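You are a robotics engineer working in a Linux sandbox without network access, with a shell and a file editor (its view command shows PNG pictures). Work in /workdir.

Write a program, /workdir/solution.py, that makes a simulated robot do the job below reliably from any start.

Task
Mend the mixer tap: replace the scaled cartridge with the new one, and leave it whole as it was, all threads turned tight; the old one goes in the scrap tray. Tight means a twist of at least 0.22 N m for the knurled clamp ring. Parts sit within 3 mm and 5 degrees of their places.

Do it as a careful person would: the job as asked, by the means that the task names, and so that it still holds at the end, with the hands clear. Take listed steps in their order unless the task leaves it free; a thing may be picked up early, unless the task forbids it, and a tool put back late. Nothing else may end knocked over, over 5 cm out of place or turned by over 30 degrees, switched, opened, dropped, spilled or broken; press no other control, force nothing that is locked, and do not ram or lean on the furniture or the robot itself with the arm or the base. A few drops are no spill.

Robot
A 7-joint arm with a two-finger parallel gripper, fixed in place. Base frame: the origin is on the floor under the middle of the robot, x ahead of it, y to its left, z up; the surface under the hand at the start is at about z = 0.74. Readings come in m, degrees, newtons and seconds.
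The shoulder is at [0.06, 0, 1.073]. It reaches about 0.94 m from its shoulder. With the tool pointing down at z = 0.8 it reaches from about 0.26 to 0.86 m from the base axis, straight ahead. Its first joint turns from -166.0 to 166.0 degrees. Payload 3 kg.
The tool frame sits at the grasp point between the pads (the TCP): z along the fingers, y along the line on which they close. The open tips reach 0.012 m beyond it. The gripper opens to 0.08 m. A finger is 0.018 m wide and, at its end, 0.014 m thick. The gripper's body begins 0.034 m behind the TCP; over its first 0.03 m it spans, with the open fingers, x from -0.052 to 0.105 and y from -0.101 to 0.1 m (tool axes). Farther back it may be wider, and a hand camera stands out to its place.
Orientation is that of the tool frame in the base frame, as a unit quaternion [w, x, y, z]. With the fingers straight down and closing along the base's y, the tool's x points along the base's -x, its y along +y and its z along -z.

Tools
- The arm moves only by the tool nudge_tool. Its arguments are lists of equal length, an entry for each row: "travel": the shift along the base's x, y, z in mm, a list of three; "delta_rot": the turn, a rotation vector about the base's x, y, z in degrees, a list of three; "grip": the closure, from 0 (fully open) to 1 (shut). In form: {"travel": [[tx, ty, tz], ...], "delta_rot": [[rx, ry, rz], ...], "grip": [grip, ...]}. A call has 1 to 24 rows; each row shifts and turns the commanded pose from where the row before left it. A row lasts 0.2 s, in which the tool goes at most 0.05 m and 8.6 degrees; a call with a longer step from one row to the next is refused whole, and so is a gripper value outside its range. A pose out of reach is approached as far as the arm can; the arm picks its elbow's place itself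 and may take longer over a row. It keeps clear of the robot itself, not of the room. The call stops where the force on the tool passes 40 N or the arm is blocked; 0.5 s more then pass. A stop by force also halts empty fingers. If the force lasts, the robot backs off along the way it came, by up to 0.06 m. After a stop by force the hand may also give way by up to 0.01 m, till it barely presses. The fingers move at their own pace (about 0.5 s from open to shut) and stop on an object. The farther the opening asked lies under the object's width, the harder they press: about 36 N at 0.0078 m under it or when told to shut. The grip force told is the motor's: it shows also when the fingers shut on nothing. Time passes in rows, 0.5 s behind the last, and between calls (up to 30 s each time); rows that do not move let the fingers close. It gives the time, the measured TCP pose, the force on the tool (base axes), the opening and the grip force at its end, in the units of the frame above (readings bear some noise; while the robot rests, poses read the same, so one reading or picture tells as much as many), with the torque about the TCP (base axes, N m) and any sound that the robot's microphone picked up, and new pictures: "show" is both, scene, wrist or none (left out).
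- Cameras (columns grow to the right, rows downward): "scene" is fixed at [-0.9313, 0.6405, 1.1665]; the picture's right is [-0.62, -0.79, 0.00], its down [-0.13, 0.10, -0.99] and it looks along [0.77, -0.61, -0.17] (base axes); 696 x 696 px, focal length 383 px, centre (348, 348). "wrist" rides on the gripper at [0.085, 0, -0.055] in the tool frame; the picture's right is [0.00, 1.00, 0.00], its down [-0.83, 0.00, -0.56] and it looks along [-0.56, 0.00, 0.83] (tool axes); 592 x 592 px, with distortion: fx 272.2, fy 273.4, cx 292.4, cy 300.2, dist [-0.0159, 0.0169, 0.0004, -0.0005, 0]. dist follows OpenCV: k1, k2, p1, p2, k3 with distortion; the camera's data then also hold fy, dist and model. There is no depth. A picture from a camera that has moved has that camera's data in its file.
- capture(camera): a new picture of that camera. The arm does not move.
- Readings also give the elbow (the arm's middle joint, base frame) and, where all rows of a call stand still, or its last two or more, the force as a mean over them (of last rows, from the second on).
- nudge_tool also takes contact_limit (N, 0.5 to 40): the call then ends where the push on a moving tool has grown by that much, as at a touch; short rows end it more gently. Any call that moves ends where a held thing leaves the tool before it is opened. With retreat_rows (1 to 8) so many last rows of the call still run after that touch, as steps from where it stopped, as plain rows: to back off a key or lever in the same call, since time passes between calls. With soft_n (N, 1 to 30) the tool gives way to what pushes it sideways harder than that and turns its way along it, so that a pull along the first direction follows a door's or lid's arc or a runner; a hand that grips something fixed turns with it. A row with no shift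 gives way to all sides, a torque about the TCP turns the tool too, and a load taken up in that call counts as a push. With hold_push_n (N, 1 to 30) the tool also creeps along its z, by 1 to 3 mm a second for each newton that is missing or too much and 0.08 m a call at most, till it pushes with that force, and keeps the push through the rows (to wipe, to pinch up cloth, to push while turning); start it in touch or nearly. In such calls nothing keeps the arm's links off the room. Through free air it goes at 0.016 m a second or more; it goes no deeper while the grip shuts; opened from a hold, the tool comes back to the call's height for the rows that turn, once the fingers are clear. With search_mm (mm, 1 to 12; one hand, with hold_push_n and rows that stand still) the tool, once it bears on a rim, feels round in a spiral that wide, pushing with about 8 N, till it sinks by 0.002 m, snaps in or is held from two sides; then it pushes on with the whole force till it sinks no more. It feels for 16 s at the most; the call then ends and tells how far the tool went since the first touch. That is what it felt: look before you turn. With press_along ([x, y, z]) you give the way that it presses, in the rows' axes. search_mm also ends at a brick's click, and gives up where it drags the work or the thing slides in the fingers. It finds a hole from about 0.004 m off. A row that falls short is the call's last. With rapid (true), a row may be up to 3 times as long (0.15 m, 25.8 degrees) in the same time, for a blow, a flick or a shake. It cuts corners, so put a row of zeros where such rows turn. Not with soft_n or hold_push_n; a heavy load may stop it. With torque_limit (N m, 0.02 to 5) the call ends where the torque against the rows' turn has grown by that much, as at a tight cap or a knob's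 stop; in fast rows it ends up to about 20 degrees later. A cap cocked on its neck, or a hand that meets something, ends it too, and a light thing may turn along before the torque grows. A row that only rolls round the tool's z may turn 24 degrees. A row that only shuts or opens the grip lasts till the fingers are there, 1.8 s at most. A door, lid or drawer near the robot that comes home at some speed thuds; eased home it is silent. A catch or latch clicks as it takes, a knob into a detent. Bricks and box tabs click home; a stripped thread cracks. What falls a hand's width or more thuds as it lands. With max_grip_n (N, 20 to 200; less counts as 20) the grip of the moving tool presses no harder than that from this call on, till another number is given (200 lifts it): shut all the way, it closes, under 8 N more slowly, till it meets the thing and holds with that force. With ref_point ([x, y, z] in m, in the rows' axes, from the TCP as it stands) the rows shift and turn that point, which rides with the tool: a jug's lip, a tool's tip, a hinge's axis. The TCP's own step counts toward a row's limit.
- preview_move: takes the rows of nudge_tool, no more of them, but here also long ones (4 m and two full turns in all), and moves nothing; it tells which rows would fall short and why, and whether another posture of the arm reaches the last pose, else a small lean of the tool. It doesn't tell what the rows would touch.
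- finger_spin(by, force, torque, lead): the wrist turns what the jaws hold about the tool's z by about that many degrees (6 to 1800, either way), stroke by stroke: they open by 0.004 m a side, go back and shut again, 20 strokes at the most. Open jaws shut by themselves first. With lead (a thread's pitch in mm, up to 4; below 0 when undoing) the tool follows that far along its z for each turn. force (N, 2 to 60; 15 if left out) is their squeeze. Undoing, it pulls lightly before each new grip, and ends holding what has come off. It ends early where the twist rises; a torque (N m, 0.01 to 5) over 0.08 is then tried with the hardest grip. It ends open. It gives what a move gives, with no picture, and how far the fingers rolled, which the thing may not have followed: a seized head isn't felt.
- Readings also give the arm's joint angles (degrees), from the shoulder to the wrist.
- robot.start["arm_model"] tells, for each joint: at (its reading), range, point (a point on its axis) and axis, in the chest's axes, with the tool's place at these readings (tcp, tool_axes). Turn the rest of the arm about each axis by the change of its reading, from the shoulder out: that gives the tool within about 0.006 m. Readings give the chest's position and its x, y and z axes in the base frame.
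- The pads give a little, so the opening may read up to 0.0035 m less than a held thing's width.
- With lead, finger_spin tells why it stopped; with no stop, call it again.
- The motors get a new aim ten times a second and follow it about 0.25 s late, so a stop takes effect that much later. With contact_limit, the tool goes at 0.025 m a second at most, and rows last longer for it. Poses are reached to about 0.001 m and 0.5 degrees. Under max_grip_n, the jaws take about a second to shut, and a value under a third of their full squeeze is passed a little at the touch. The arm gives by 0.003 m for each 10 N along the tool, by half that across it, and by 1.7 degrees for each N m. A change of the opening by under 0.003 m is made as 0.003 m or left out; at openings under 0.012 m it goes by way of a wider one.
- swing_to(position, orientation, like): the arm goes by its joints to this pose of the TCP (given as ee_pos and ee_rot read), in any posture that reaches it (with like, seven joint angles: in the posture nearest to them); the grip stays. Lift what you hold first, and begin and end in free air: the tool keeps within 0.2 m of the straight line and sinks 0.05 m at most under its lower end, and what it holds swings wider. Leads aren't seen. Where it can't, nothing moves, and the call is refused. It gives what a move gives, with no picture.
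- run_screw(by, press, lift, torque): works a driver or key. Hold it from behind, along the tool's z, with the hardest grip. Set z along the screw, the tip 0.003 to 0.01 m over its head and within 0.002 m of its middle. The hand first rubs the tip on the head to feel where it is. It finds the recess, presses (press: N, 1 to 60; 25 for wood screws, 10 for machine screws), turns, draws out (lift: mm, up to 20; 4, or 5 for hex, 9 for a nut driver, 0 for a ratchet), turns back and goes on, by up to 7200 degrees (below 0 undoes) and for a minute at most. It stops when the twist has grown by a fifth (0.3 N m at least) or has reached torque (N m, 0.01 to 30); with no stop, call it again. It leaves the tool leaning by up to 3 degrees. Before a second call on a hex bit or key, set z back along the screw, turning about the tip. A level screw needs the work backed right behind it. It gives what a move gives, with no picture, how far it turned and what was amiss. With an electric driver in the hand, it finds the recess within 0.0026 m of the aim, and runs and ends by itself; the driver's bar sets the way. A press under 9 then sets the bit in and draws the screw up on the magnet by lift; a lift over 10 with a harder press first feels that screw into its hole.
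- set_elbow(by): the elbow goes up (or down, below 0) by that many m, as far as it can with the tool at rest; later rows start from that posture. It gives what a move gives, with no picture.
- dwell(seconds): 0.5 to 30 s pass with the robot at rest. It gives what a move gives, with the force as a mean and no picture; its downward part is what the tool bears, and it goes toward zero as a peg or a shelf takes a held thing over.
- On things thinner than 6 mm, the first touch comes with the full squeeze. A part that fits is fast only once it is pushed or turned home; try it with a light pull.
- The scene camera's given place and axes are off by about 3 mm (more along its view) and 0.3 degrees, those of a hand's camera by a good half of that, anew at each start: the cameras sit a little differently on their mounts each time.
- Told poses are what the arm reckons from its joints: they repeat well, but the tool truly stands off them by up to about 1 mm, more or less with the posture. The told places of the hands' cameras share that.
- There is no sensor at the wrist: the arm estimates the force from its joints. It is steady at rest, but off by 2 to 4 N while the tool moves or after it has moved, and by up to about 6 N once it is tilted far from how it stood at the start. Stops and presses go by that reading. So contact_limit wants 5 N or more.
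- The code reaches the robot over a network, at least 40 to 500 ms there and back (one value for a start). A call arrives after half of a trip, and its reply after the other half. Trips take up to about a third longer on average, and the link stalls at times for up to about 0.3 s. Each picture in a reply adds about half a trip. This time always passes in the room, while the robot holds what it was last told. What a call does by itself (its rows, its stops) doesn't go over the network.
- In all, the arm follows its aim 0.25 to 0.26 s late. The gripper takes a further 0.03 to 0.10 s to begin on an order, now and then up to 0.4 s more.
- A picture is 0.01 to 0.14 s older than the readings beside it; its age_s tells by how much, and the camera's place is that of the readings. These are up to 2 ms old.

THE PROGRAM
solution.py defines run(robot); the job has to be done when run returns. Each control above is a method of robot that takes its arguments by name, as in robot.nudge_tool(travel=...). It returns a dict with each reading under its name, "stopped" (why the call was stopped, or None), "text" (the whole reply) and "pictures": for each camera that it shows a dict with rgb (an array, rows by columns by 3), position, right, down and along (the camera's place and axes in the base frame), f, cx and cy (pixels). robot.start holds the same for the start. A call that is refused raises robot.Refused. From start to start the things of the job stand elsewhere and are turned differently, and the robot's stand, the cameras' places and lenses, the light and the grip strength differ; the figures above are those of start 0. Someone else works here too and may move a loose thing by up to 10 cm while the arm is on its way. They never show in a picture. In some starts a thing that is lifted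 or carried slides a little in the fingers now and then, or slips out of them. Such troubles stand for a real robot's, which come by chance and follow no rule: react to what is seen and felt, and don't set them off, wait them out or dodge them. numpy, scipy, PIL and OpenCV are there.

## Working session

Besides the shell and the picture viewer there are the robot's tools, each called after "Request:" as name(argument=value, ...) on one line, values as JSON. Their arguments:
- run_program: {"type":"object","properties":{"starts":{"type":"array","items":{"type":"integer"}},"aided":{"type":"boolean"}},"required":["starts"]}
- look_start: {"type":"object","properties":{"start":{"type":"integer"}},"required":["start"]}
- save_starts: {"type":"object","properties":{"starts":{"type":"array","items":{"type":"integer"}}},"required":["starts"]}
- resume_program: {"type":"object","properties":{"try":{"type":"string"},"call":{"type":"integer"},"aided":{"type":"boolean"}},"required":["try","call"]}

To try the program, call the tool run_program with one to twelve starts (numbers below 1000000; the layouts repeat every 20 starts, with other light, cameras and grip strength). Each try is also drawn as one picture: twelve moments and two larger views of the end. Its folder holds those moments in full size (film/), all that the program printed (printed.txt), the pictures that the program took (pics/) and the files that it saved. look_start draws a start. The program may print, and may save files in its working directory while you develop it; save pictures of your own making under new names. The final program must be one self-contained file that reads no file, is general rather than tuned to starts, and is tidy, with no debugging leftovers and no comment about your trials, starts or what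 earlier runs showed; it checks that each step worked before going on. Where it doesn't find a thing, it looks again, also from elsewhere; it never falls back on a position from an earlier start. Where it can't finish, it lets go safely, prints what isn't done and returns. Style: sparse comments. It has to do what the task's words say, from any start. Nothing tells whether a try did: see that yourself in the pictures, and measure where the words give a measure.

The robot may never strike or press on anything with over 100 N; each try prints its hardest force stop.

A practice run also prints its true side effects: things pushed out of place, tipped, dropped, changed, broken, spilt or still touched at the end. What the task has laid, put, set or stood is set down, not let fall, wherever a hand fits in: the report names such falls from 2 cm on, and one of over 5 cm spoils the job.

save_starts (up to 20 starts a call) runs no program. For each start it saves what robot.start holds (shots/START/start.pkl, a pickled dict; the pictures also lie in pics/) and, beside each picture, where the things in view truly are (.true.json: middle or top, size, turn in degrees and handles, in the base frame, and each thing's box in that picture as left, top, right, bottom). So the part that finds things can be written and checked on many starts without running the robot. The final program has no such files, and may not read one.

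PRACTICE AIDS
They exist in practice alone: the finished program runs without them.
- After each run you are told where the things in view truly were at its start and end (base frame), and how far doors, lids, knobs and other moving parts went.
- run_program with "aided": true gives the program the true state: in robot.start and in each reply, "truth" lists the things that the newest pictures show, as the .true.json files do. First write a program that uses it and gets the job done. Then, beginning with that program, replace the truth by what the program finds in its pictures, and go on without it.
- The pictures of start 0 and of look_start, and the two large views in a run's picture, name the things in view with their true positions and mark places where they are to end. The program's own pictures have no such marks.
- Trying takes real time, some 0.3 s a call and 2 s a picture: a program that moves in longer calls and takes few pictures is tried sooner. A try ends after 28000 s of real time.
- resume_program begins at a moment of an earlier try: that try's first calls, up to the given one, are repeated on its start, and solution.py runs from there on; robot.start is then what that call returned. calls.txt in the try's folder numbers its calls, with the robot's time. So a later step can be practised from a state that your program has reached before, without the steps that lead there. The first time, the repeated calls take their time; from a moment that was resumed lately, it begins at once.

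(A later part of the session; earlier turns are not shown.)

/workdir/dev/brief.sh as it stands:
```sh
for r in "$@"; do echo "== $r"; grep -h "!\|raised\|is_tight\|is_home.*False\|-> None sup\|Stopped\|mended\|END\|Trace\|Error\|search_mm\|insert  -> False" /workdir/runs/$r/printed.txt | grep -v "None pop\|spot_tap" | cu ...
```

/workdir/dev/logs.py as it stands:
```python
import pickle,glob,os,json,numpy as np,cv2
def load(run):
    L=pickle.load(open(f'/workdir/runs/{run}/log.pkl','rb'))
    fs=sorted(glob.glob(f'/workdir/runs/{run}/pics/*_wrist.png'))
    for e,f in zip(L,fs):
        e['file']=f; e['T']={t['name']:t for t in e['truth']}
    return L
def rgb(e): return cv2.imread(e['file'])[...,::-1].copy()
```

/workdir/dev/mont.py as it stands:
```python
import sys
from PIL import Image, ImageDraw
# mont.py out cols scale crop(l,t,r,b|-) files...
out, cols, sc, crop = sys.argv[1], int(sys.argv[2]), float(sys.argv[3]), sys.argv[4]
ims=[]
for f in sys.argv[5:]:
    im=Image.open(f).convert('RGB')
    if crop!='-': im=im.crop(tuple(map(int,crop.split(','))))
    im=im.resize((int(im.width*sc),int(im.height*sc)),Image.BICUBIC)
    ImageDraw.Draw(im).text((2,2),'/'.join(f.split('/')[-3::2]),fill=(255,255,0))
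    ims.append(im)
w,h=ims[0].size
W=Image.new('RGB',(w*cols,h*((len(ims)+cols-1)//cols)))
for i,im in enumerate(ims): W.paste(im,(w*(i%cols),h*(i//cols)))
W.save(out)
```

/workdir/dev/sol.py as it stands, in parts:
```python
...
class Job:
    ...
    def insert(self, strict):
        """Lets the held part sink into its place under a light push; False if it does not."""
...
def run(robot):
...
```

Request:
run_program(starts=[23,25,26,27,28,29,30,31,32,33,34,35])

```text
start 23: the program ran to its end; ended at 464 s after 287 calls; force stops 0; side effects: none; picture: runs/019_start23/film.png
truly, at the start (base frame, m): new cartridge middle [0.435, 0.377, 0.778], turned 116.0 degrees; mixer shroud middle [0.652, 0.249, 0.858], turned -45.0 degrees; mixer lever middle [0.627, 0.224, 0.883], turned -45.0 degrees; scrap tray top [0.8, 0.04, 0.744], turned -21.0 degrees; spare parts tray middle [0.422, 0.347, 0.745], turned -70.0 degrees
truly, at the end (base frame, m): mixer shroud middle [0.652, 0.249, 0.858], turned -42.0 degrees; mixer lever middle [0.627, 0.224, 0.883], turned -45.0 degrees; scaled cartridge middle [0.776, 0.037, 0.778], turned -87.0 degrees; scrap tray top [0.8, 0.04, 0.744], turned -21.0 degrees; mixer tap body middle [0.633, 0.23, 0.794], turned -45.0 degrees; mixer tap leaflet middle [0.857, 0.376, 0.873], turned -47.0 degrees; scrap tray middle [0.8, 0.04, 0.755], turned -21.0 degrees; spare parts tray middle [0.422, 0.347, 0.745], turned -70.0 degrees

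start 25: the program ran to its end; ended at 460 s after 309 calls; force stops 0; side effects: none; picture: runs/019_start25/film.png
truly, at the start (base frame, m): new cartridge middle [0.363, -0.316, 0.778], turned 166.0 degrees; mixer shroud middle [0.214, -0.617, 0.858], turned -135.0 degrees; mixer lever middle [0.189, -0.592, 0.883], turned -135.0 degrees; scrap tray top [0.004, -0.722, 0.744], turned -110.0 degrees
truly, at the end (base frame, m): mixer shroud middle [0.214, -0.617, 0.858], turned -137.0 degrees; mixer lever middle [0.189, -0.592, 0.883], turned -135.0 degrees; scaled cartridge middle [0.004, -0.694, 0.778], turned 175.0 degrees; scrap tray top [0.004, -0.722, 0.744], turned -110.0 degrees; mixer tap body middle [0.195, -0.598, 0.794], turned -135.0 degrees; mixer tap leaflet middle [0.364, -0.783, 0.873], turned -143.0 degrees; scrap tray middle [0.004, -0.722, 0.755], turned -110.0 degrees; spare parts tray middle [0.327, -0.344, 0.745], turned -159.0 degrees

start 26: the program ran to its end; ended at 612 s after 315 calls; force stops 0; side effects: none; picture: runs/019_start26/film.png
truly, at the start (base frame, m): new cartridge middle [0.419, 0.265, 0.778], turned 136.0 degrees; mixer shroud middle [0.687, 0.143, 0.858], turned -45.0 degrees; mixer lever middle [0.663, 0.118, 0.883], turned -45.0 degrees; scrap tray top [0.8, -0.061, 0.744], turned -48.0 degrees
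truly, at the end (base frame, m): mixer shroud middle [0.687, 0.143, 0.858], turned -42.0 degrees; mixer lever middle [0.662, 0.118, 0.883], turned -45.0 degrees; scaled cartridge middle [0.776, -0.061, 0.778], turned -94.0 degrees; scrap tray top [0.8, -0.061, 0.744], turned -48.0 degrees; mixer tap body middle [0.668, 0.124, 0.794], turned -45.0 degrees; mixer tap leaflet middle [0.867, 0.251, 0.873], turned -35.0 degrees; scrap tray middle [0.8, -0.061, 0.755], turned -48.0 degrees; spare parts tray middle [0.456, 0.27, 0.745], turned -71.0 degrees

start 27: the program ran to its end; ended at 567 s after 295 calls; force stops 0; side effects: none; picture: runs/019_start27/film.png
truly, at the start (base frame, m): new cartridge middle [0.305, 0.477, 0.774], turned 35.0 degrees; mixer shroud middle [0.617, 0.284, 0.858], turned -45.0 degrees; mixer lever middle [0.592, 0.26, 0.883], turned -45.0 degrees; scrap tray top [0.715, 0.028, 0.744], turned -61.0 degrees
truly, at the end (base frame, m): mixer shroud middle [0.617, 0.284, 0.858], turned -44.0 degrees; mixer lever middle [0.592, 0.26, 0.883], turned -45.0 degrees; scaled cartridge middle [0.692, 0.027, 0.778], turned -88.0 degrees; scrap tray top [0.715, 0.028, 0.744], turned -61.0 degrees; mixer tap body middle [0.598, 0.266, 0.794], turned -45.0 degrees; mixer tap leaflet middle [0.782, 0.445, 0.873], turned -61.0 degrees; spare parts tray middle [0.396, 0.4, 0.745], turned -44.0 degrees; scrap tray middle [0.715, 0.028, 0.755], turned -61.0 degrees

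start 28: the program ran to its end; ended at 334 s after 193 calls; force stops 0; side effects: none; picture: runs/019_start28/film.png
truly, at the start (base frame, m): new cartridge middle [0.419, 0.322, 0.778], turned -156.0 degrees; mixer shroud middle [0.652, 0.178, 0.858], turned -45.0 degrees; mixer lever middle [0.627, 0.153, 0.883], turned -45.0 degrees; scrap tray top [0.786, -0.058, 0.744], turned -21.0 degrees; spare parts tray middle [0.458, 0.344, 0.745], turned -35.0 degrees; mixer tap body middle [0.633, 0.159, 0.794], turned -45.0 degrees
truly, at the end (base frame, m): new cartridge middle [0.651, 0.177, 0.845], turned -45.0 degrees; knurled clamp ring middle [0.621, 0.158, 0.828], turned 39.0 degrees; mixer shroud middle [0.557, -0.023, 0.749], turned -45.0 degrees; mixer lever middle [0.391, 0.164, 0.755], turned -45.0 degrees; scaled cartridge middle [0.757, -0.057, 0.778], turned -95.0 degrees; scrap tray top [0.786, -0.058, 0.744], turned -21.0 degrees; mixer tap leaflet middle [0.818, 0.342, 0.873], turned -36.0 degrees; mixer tap body middle [0.633, 0.159, 0.794], turned -45.0 degrees; scrap tray middle [0.786, -0.058, 0.755], turned -21.0 degrees; spare parts tray middle [0.458, 0.344, 0.745], turned -35.0 degrees

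start 29: the program ran to its end; ended at 439 s after 285 calls; force stops 0; side effects: none; picture: runs/019_start29/film.png
truly, at the start (base frame, m): new cartridge middle [0.434, 0.371, 0.774], turned -65.0 degrees; mixer shroud middle [0.758, 0.214, 0.858], turned -45.0 degrees; mixer lever middle [0.733, 0.189, 0.883], turned -45.0 degrees; scrap tray top [0.937, 0.015, 0.744], turned -42.0 degrees; spare parts tray middle [0.548, 0.312, 0.745], turned -30.0 degrees
truly, at the end (base frame, m): mixer shroud middle [0.758, 0.214, 0.858], turned -41.0 degrees; mixer lever middle [0.733, 0.189, 0.883], turned -45.0 degrees; scaled cartridge middle [0.913, 0.013, 0.778], turned -89.0 degrees; scrap tray top [0.937, 0.015, 0.744], turned -42.0 degrees; mixer tap body middle [0.739, 0.195, 0.794], turned -45.0 degrees; mixer tap leaflet middle [0.954, 0.329, 0.873], turned -55.0 degrees; spare parts tray middle [0.548, 0.312, 0.745], turned -30.0 degrees; scrap tray middle [0.937, 0.015, 0.755], turned -42.0 degrees

start 30: the program ran to its end; ended at 566 s after 316 calls; force stops 0; side effects: none; picture: runs/019_start30/film.png
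truly, at the start (base frame, m): new cartridge middle [0.404, 0.336, 0.778], turned 136.0 degrees; mixer shroud middle [0.652, 0.178, 0.858], turned -45.0 degrees; mixer lever middle [0.627, 0.153, 0.883], turned -45.0 degrees; scrap tray top [0.771, -0.085, 0.744], turned -58.0 degrees; yellow pyjama top middle [0.367, 0.656, 0.775], its own corners (two of the hem, then the upper outer ends) [[0.315, 0.606, 0.742], [0.355, 0.648, 0.741], [0.459, 0.621, 0.744], [0.278, 0.655, 0.741]], the middle of its top edge [0.451, 0.712, 0.742], 19% lying open
truly, at the end (base frame, m): mixer shroud middle [0.652, 0.179, 0.858], turned -42.0 degrees; mixer lever middle [0.627, 0.154, 0.883], turned -45.0 degrees; scaled cartridge middle [0.746, -0.081, 0.778], turned -95.0 degrees; scrap tray top [0.771, -0.085, 0.744], turned -58.0 degrees; mixer tap body middle [0.633, 0.16, 0.794], turned -45.0 degrees; mixer tap leaflet middle [0.844, 0.283, 0.873], turned -43.0 degrees; spare parts tray middle [0.421, 0.299, 0.745], turned -54.0 degrees; scrap tray middle [0.771, -0.085, 0.755], turned -58.0 degrees

start 31: the program ran to its end; ended at 539 s after 316 calls; force stops 0; side effects: none; picture: runs/019_start31/film.png
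truly, at the start (base frame, m): new cartridge middle [0.445, 0.293, 0.778], turned -40.0 degrees; mixer shroud middle [0.652, 0.178, 0.858], turned -45.0 degrees; mixer lever middle [0.627, 0.153, 0.883], turned -45.0 degrees; scrap tray top [0.81, -0.054, 0.744], turned -18.0 degrees; spare parts tray middle [0.424, 0.26, 0.745], turned -53.0 degrees; yellow pyjama top middle [0.367, 0.656, 0.775], its own corners (two of the hem, then the upper outer ends) [[0.315, 0.606, 0.742], [0.355, 0.648, 0.741], [0.459, 0.621, 0.744], [0.278, 0.655, 0.741]], the middle of its top edge [0.451, 0.712, 0.742], 19% lying open
truly, at the end (base frame, m): mixer shroud middle [0.652, 0.178, 0.858], turned -42.0 degrees; mixer lever middle [0.627, 0.154, 0.883], turned -46.0 degrees; scaled cartridge middle [0.785, -0.054, 0.778], turned -94.0 degrees; scrap tray top [0.81, -0.054, 0.744], turned -18.0 degrees; mixer tap body middle [0.633, 0.16, 0.794], turned -46.0 degrees; mixer tap leaflet middle [0.797, 0.345, 0.873], turned -48.0 degrees; spare parts tray middle [0.424, 0.26, 0.745], turned -53.0 degrees; scrap tray middle [0.81, -0.054, 0.755], turned -18.0 degrees

start 32: the program ran to its end; ended at 225 s after 135 calls; force stops 0; side effects: none; picture: runs/019_start32/film.png
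truly, at the start (base frame, m): new cartridge middle [0.506, 0.415, 0.778], turned 136.0 degrees; mixer shroud middle [0.723, 0.249, 0.858], turned -45.0 degrees; mixer lever middle [0.698, 0.224, 0.883], turned -45.0 degrees; scrap tray top [0.871, 0.081, 0.744], turned -29.0 degrees
truly, at the end (base frame, m): new cartridge middle [0.506, 0.415, 0.778], turned 136.0 degrees; knurled clamp ring middle [0.723, 0.249, 0.85], turned -45.0 degrees; mixer shroud middle [0.74, 0.051, 0.749], turned 176.0 degrees; mixer lever middle [0.46, 0.234, 0.755], turned -45.0 degrees; scaled cartridge middle [0.722, 0.248, 0.845], turned -45.0 degrees; scrap tray top [0.873, 0.08, 0.744], turned -29.0 degrees; scrap tray middle [0.873, 0.08, 0.755], turned -29.0 degrees; mixer tap body middle [0.704, 0.23, 0.794], turned -45.0 degrees; mixer tap leaflet middle [0.889, 0.393, 0.873], turned -44.0 degrees

start 33: the program ran to its end; ended at 500 s after 329 calls; force stops 0; side effects: none; picture: runs/019_start33/film.png
truly, at the start (base frame, m): new cartridge middle [0.323, 0.461, 0.774], turned -16.0 degrees; mixer shroud middle [0.617, 0.284, 0.858], turned -45.0 degrees; mixer lever middle [0.592, 0.26, 0.883], turned -45.0 degrees; scrap tray top [0.749, 0.091, 0.744], turned -34.0 degrees; spare parts tray middle [0.368, 0.375, 0.745], turned -41.0 degrees
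truly, at the end (base frame, m): mixer shroud middle [0.617, 0.284, 0.858], turned -47.0 degrees; mixer lever middle [0.592, 0.26, 0.883], turned -45.0 degrees; scaled cartridge middle [0.723, 0.089, 0.778], turned -82.0 degrees; scrap tray top [0.749, 0.091, 0.744], turned -34.0 degrees; mixer tap body middle [0.598, 0.266, 0.794], turned -45.0 degrees; mixer tap leaflet middle [0.793, 0.429, 0.873], turned -56.0 degrees; scrap tray middle [0.749, 0.091, 0.755], turned -34.0 degrees; spare parts tray middle [0.368, 0.375, 0.745], turned -41.0 degrees

start 34: the program ran to its end; ended at 303 s after 194 calls; force stops 0; side effects: none; picture: runs/019_start34/film.png
truly, at the start (base frame, m): new cartridge middle [0.495, 0.338, 0.778], turned 48.0 degrees; mixer shroud middle [0.687, 0.214, 0.858], turned -45.0 degrees; mixer lever middle [0.663, 0.189, 0.883], turned -45.0 degrees; scrap tray top [0.816, -0.016, 0.744], turned -12.0 degrees; mixer tap body middle [0.669, 0.195, 0.794], turned -45.0 degrees; spare parts tray middle [0.504, 0.384, 0.745], turned -54.0 degrees
truly, at the end (base frame, m): new cartridge middle [0.686, 0.212, 0.845], turned -45.0 degrees; knurled clamp ring middle [0.589, 0.23, 0.759], turned -16.0 degrees; mixer shroud middle [0.592, 0.013, 0.749], turned -45.0 degrees; mixer lever middle [0.444, 0.182, 0.755], turned -45.0 degrees; scaled cartridge middle [0.791, -0.018, 0.778], turned -91.0 degrees; scrap tray top [0.816, -0.016, 0.744], turned -12.0 degrees; mixer tap body middle [0.669, 0.195, 0.794], turned -45.0 degrees; spare parts tray middle [0.504, 0.384, 0.745], turned -54.0 degrees; mixer tap leaflet middle [0.888, 0.351, 0.873], turned -27.0 degrees; scrap tray middle [0.816, -0.016, 0.755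], turned -12.0 degrees

start 35: the program ran to its end; ended at 486 s after 306 calls; force stops 0; side effects: none; picture: runs/019_start35/film.png
truly, at the start (base frame, m): new cartridge middle [0.36, 0.34, 0.774], turned 173.0 degrees; mixer shroud middle [0.617, 0.284, 0.858], turned -45.0 degrees; mixer lever middle [0.592, 0.26, 0.883], turned -45.0 degrees; scrap tray top [0.749, 0.037, 0.744], turned -73.0 degrees; spare parts tray middle [0.425, 0.443, 0.745], turned -31.0 degrees
truly, at the end (base frame, m): mixer shroud middle [0.617, 0.284, 0.858], turned 10.0 degrees; mixer lever middle [0.592, 0.26, 0.883], turned -45.0 degrees; scaled cartridge middle [0.724, 0.034, 0.778], turned -87.0 degrees; scrap tray top [0.749, 0.037, 0.744], turned -73.0 degrees; mixer tap body middle [0.598, 0.266, 0.794], turned -45.0 degrees; mixer tap leaflet middle [0.753, 0.459, 0.873], turned -47.0 degrees; spare parts tray middle [0.425, 0.443, 0.745], turned -31.0 degrees; scrap tray middle [0.749, 0.037, 0.755], turned -73.0 degrees
```

```bash
cd /workdir; sh dev/brief.sh $(cd runs; ls -d 019*) | grep -v "None snap\|torque grew\|The tap is" | cut -c1-150
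```

```text
== 019_start23
 253.7   ! stopped in row 4: it sank and bears again, or is held from two sides;  None  [650.4 246.7 862.1 y44.3 2.2 -1.6] [3.2, 1.9, 0.6]
 253.7   press 10 4 search_mm=3 -> None F [3.2, 1.9, 0.6] [0.8 -0.2 70.4 y-359.2 -0.4 -1.3]
 315.2   press 10 4 search_mm=3 -> None F [3.1, 3.3, 6.9] [0.3 -0.0 105.3 y-1.0 -0.3 -0.6]
 379.4   is_tight  -> True [0.17, 0.07, 0.41, 0.4, 0.75, 0.61, 0.53, 0.36]
END t=464 pics=75
== 019_start25
 347.7   is_tight  -> False [0.07, 0.14, 0.16, 0.15, 0.18, 0.12, 0.05, 0.03]
 365.1   is_tight  -> True [0.76, 0.6, 0.5, 0.27, 0.27, 0.09, 0.71, 0.62]
END t=460 pics=79
== 019_start26
 328.2   ! stopped in row 4: it sank and bears again, or is held from two sides;  None  [685.8 142.9 862.2 y34.0 0.9 -2.7] [2.8, 0.9, 0.3]
 328.2   press 10 4 search_mm=3 -> None F [2.8, 0.9, 0.3] [0.9 -0.3 70.5 y-358.9 -0.5 -1.1]
 444.1   is_tight  -> False [0.26, 0.3, 0.25, 0.2, -0.01, 0.13, 0.11, 0.07]
 465.2   is_tight  -> False [0.19, 0.24, 0.15, 0.09, 0.01, 0.04, 0.05, 0.15]
 486.6   is_tight  -> True [0.27, 0.17, 0.82, 0.82, 0.55, 0.36, 0.29, -0.02]
END t=612 pics=78
== 019_start27
 447.3   is_tight  -> True [0.34, 0.31, 0.07, 0.5, 0.61, 0.61, 0.66, 0.53]
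END t=567 pics=78
== 019_start28
 303.7   ! stopped in row 7: the held thing left the tool; the commanded pose is  None  [650.6 177.6 927.5 y44.9 -1.6 0.9] [-2.0, 0.5, -0.3]
 303.7   align raised Lost() w 0.0
 303.7  insert raised Lost() w 0.0
 307.8  on_tap clamp ring -> None sup 0.38 #49 tap [652.3 178.3 740.4 y45.1 0.0 0.0]
 311.6   spot_part clamp ring [469.4 65.2 740.7 y50.0 0.0 0.0] 0.1400 -> None sup 0.43 #50
 318.5   spot_part clamp ring [676.8 166.5 738.3 y0.0 0.0 0.0] 0.1400 -> None sup 0.26 #52
 331.2  pick raised Failure('the clamp ring could not be located') w 0.0801
 331.2 install raised Failure('the clamp ring could not be located') w 0.0801
Stopped: the clamp ring could not be located. Not done: fit the clamp ring; fit the shroud; fit the lever.
END t=334 pics=56
== 019_start29
 348.3   is_tight  -> True [0.34, 0.38, 0.22, 0.05, -0.1, 0.47, 0.38, 0.29]
END t=439 pics=74
== 019_start30
 313.8   ! stopped in row 4: it sank and bears again, or is held from two sides;  None  [651.2 178.2 862.6 y44.6 0.8 -1.8] [-0.9, -0.4, 1.6]
 313.8   press 10 4 search_mm=3 -> None F [-0.9, -0.4, 1.6] [1.2 0.4 69.8 y-360.2 -0.1 0.2]
 442.1   is_tight  -> True [0.41, 0.47, 0.5, 0.26, 0.14, -0.04, -0.02, 0.53]
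 495.0   ! stopped in row 4: it sank and bears again, or is held from two sides;  None  [652.6 179.0 864.0 y45.7 1.0 0.4] [0.6, -0.7, 1.5]
 495.0   press 10 4 search_mm=3 -> None F [0.6, -0.7, 1.5] [0.4 0.3 108.9 y0.7 1.3 -0.9]
END t=566 pics=86
== 019_start31
 410.9   is_tight  -> False [0.1, -0.07, -0.02, 0.32, 0.49, 0.36, 0.27, 0.11]
 427.6   is_tight  -> True [0.39, 0.2, 0.14, -0.13, 0.01, 0.55, 0.37, 0.23]
END t=539 pics=83
== 019_start32
  75.2   ! stopped in row 3: the held thing left the tool; the commanded pose is  None  [723.0 249.5 926.0 y45.2 -0.1 0.2] [-0.6, 1.1, -1.7]
  75.2  take_off raised Lost() w 0.0033
  92.8   ! stopped in row 6: the held thing left the tool; the commanded pose is  thud  [685.8 71.8 927.5 y45.2 -0.4 0.2] [0.0, 0.9, 0.5]
  92.8   set_down raised Lost() w 0.0
  92.8  park raised Lost() w 0.0
  99.9  on_tap shroud -> None sup 0.24 #21 tap [722.6 249.7 740.2 y45.0 0.0 0.0]
 103.9   spot_part shroud [0.44285968 0.18185684 1.10533196] 0.3300 -> None sup 0.39 #22
 107.4   spot_part shroud [ 0.62746201 -0.05824579  1.10513441] 0.3300 -> None sup 0.22 #23
 110.7   spot_part shroud [0.4003594  0.06915672 1.10513201] 0.3300 -> None sup 0.39 #24
 114.0   spot_part shroud [0.37865726 0.33125517 1.10523479] 0.3300 -> None sup 0.37 #25
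 118.7   spot_part shroud [ 0.71885728 -0.03644518  1.10523534] 0.3300 -> None sup 0.33 #26
 124.6  spot_part shroud [736.3 55.4 735.3 y0.0 0.0 0.0] 0.1400 -> None sup 0.19 #28
 128.2   spot_part shroud [0.44245969 0.1821554  1.10493371] 0.3300 -> None sup 0.30 #29
 131.7   spot_part shroud [ 0.62645926 -0.05754424  1.1050334 ] 0.3300 -> None sup 0.27 #30
 135.0   spot_part shroud [0.40015929 0.06965612 1.1047329 ] 0.3300 -> None sup 0.32 #31
 138.4   spot_part shroud [0.37865749 0.33045432 1.10553571] 0.3300 -> None sup 0.35 #32
 143.1   spot_part shroud [ 0.71995629 -0.03654577  1.10523634] 0.3300 -> None sup 0.26 #33
 149.2  spot_part shroud [736.0 55.5 735.5 y0.0 0.0 0.0] 0.1400 -> None sup 0.19 #35
 152.8   spot_part shroud [0.44345706 0.18225554 1.10563444] 0.3300 -> None sup 0.36 #36
 156.3   spot_part shroud [ 0.62715707 -0.0583445   1.10523449] 0.3300 -> None sup 0.27 #37
 159.6   spot_part shroud [0.40055734 0.06985564 1.10533408] 0.3300 -> None sup 0.28 #38
 162.9   spot_part shroud [0.37845698 0.33085969 1.10472923] 0.3300 -> None sup 0.37 #39
 167.6   spot_part shroud [ 0.71825344 -0.03684457  1.10573588] 0.3300 -> None sup 0.22 #40
 173.7  spot_part shroud [737.0 55.2 734.9 y0.0 0.0 0.0] 0.1400 -> None sup 0.23 #42
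 177.3   spot_part shroud [0.4427608  0.18135508 1.10523379] 0.3300 -> None sup 0.38 #43
 180.8   spot_part shroud [ 0.62655596 -0.05724423  1.10493445] 0.3300 -> None sup 0.27 #44
 184.0   spot_part shroud [0.40035594 0.06895605 1.10523427] 0.3300 -> None sup 0.29 #45
 187.5   spot_part shroud [0.38005584 0.331956   1.10573434] 0.3300 -> None sup 0.31 #46
 192.1   spot_part shroud [ 0.71806356 -0.037844    1.1049316 ] 0.3300 -> None sup 0.28 #47
 198.1  spot_part shroud [735.7 55.4 735.3 y0.0 0.0 0.0] 0.1400 -> None sup 0.28 #49
 201.7   spot_part shroud [0.44315751 0.18265562 1.10633406] 0.3300 -> None sup 0.37 #50
 205.2   spot_part shroud [ 0.62645753 -0.05774468  1.10513455] 0.3300 -> None sup 0.30 #51
 208.5   spot_part shroud [0.40035759 0.06905561 1.10503429] 0.3300 -> None sup 0.21 #52
 211.7   spot_part shroud [0.37845737 0.33125536 1.10573461] 0.3300 -> None sup 0.38 #53
 216.4   spot_part shroud [ 0.71985767 -0.03624508  1.10603502] 0.3300 -> None sup 0.33 #54
 222.4  spot_part shroud [736.4 55.7 734.7 y0.0 0.0 0.0] 0.1400 -> None sup 0.21 #56
 222.4 remove raised Failure('the shroud could not be located') w 0.0796
Stopped: the shroud could not be located. Not done: remove the shroud; remove the clamp ring; remove the old cartridge; fit the new cartridge; fit the
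END t=225 pics=56
== 019_start33
  76.0   ! stopped in row 1: the held thing left the tool; the commanded pose is  None  [617.3 285.3 882.6 y45.0 0.2 0.1] [-0.1, -1.1, -0.8]
  76.0  take_off raised Lost() w 0.0083
 359.1   is_tight  -> False [-0.15, -0.14, -0.23, -0.16, -0.02, -0.21, -0.15, -0.25]
 376.5   is_tight  -> True [0.55, 0.53, 0.4, 0.35, 0.2, -0.09, 0.1, 0.58]
 396.2   ! stopped in row 7: the held thing left the tool; the commanded pose is  None  [520.6 83.6 877.0 y40.0 -0.2 -0.1] [0.6, -0.3, -0.6]
 396.2  pick raised Lost() w 0.0
 402.3  on_tap shroud -> None sup 0.29 #63 tap [616.7 285.2 740.2 y44.9 0.0 0.0]
END t=500 pics=85
== 019_start34
 167.3   ! stopped in row 7: the held thing left the tool; the commanded pose is  thud  [624.2 174.1 926.8 y145.8 0.3 0.3] [0.9, 0.2, -0.9]
 167.3   set_down raised Lost() w 0.0
 167.3  park raised Lost() w 0.0
 176.2  on_tap clamp ring -> None sup 0.47 #29 tap [686.9 213.1 739.9 y44.8 0.0 0.0]
 257.8   refit clamp ring [587.7 230.3 737.4 y0.0 0.0 0.0] -> None sup 0.39 #46
 266.1   refit clamp ring [587.7 230.3 739.7 y0.0 0.0 0.0] -> None sup 0.39 #48
 274.3   refit clamp ring [587.5 230.2 739.3 y0.0 0.0 0.0] -> None sup 0.38 #50
 282.7   refit clamp ring [587.5 230.1 739.4 y0.0 0.0 0.0] -> None sup 0.37 #52
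 291.0   refit clamp ring [587.4 230.4 735.4 y0.0 0.0 0.0] -> None sup 0.38 #54
 299.5   refit clamp ring [587.8 230.3 740.0 y0.0 0.0 0.0] -> None sup 0.41 #56
 299.5  pick raised Failure('the clamp ring could not be picked up') w 0.0799
 299.5 install raised Failure('the clamp ring could not be picked up') w 0.0799
Stopped: the clamp ring could not be picked up. Not done: fit the clamp ring; fit the shroud; fit the lever.
END t=303 pics=56
== 019_start35
 228.0   refit new cartridge [360.0 338.3 741.8 y-96.4 0.0 0.0] -> None sup 0.03 #36
 369.7   is_tight  -> False [-0.12, -0.2, 0.08, -0.05, -0.06, -0.08, -0.08, -0.08]
 396.7   is_tight  -> True [0.19, 0.53, 0.43, 0.25, 0.19, 0.17, 0.03, 0.46]
END t=486 pics=78
```

```bash
cd /workdir; python3 - <<'E'
import sys; sys.path.insert(0,'dev')
from logs import *
fs=[]
for r,ii in (('019_start28',(48,49,51)),('019_start32',(20,27,26)),('019_start34',(28,44,45)),('018_start20',(31,33,37))):
    L=load(r); fs+=[L[i]['file'] for i in ii]
import subprocess; subprocess.run(['python3','dev/mont.py','/tmp/a.png','6','0.55','-']+fs)
E
sed -n '/remove shroud/,/find_part/p' runs/019_start32/printed.txt | cut -c1-160 | head -30; sed -n '/install clamp/,/Lost/p' runs/019_start28/printed.txt | cut -c1-160
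```

```text
  59.4 remove shroud
  64.7  free_spot shroud -> [676.6 26.9 740.2 y45.0 0.0 0.0] 
  68.5  on_tap shroud -> [-0.2 -0.2 -0.2 y0.0 0.0 -0.2] sup 0.70 #16 tap [722.8 249.7 740.2 y45.1 0.0 0.0]
  68.5  take_off shroud [-0.2 -0.2 -0.2 y0.0 0.0 -0.2]
  72.6   shut_on shroud -> None w 0.0465 gf 44.7
  74.0   ! None pop  [723.4 250.4 882.2 y45.2 -0.1 0.3] [0.4, 0.5, -1.2]
  75.2   ! stopped in row 3: the held thing left the tool; the commanded pose is  None  [723.0 249.5 926.0 y45.2 -0.1 0.2] [-0.6, 1.1, -1.7]
  75.2  take_off raised Lost() w 0.0033
  79.2  free_spot shroud -> [677.1 26.9 740.2 y45.1 0.0 0.0] 
  83.1  on_tap shroud -> [-0.0 0.1 1.2 y0.0 -0.0 -0.1] sup 0.73 #18 tap [722.5 249.7 740.2 y44.9 0.0 0.0]
  83.1  take_off shroud [-0.0 0.1 1.2 y0.0 -0.0 -0.1]
  87.2   shut_on shroud -> None w 0.0465 gf 45.5
  90.6   measure_held view -> None [0.7 0.7 -15.1 y-0.0 0.2 -0.4]sup 0.76 #19 w 0.0465
  90.6  park [677.1 26.9 740.2 y45.1 0.0 0.0]
  92.8   ! stopped in row 6: the held thing left the tool; the commanded pose is  thud  [685.8 71.8 927.5 y45.2 -0.4 0.2] [0.0, 0.9, 0.5]
  92.8   set_down raised Lost() w 0.0
  92.8  park raised Lost() w 0.0
  96.4  free_spot shroud -> [644.4 30.6 740.2 y44.9 0.0 0.0] 
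  99.9  on_tap shroud -> None sup 0.24 #21 tap [722.6 249.7 740.2 y45.0 0.0 0.0]
  99.9  find_part shroud
 283.9 install clamp ring
 283.9  pick clamp ring
 287.7   spot_part clamp ring [469.8 65.2 739.9 y0.0 0.0 0.0] 0.1400 -> [469.7 64.5 746.4 y0.0 0.0 0.0] sup 0.30 #45
 287.7   grasp_for view clamp ring -> [469.7 64.5 767.4 y50.0 0.0 0.0] 
 291.7   refit clamp ring [469.7 64.5 746.4 y0.0 0.0 0.0] -> [469.4 65.2 740.7 y0.0 0.0 0.0] sup 0.81 #46
 296.0   refit clamp ring [469.4 65.2 740.7 y50.0 0.0 0.0] -> [469.4 65.1 740.3 y50.0 0.0 0.0] sup 0.78 #47
 298.0   shut_on clamp ring -> None w 0.0405 gf 25.4
 301.4   measure_held view -> None [0.7 -0.4 -24.6 y0.2 0.7 -1.4]sup 0.73 #48 w 0.0403
 301.4  insert  strict=True
 303.7   ! stopped in row 7: the held thing left the tool; the commanded pose is  None  [650.6 177.6 927.5 y44.9 -1.6 0.9] [-2.0, 0.5, -0.3]
 303.7   align raised Lost() w 0.0
```

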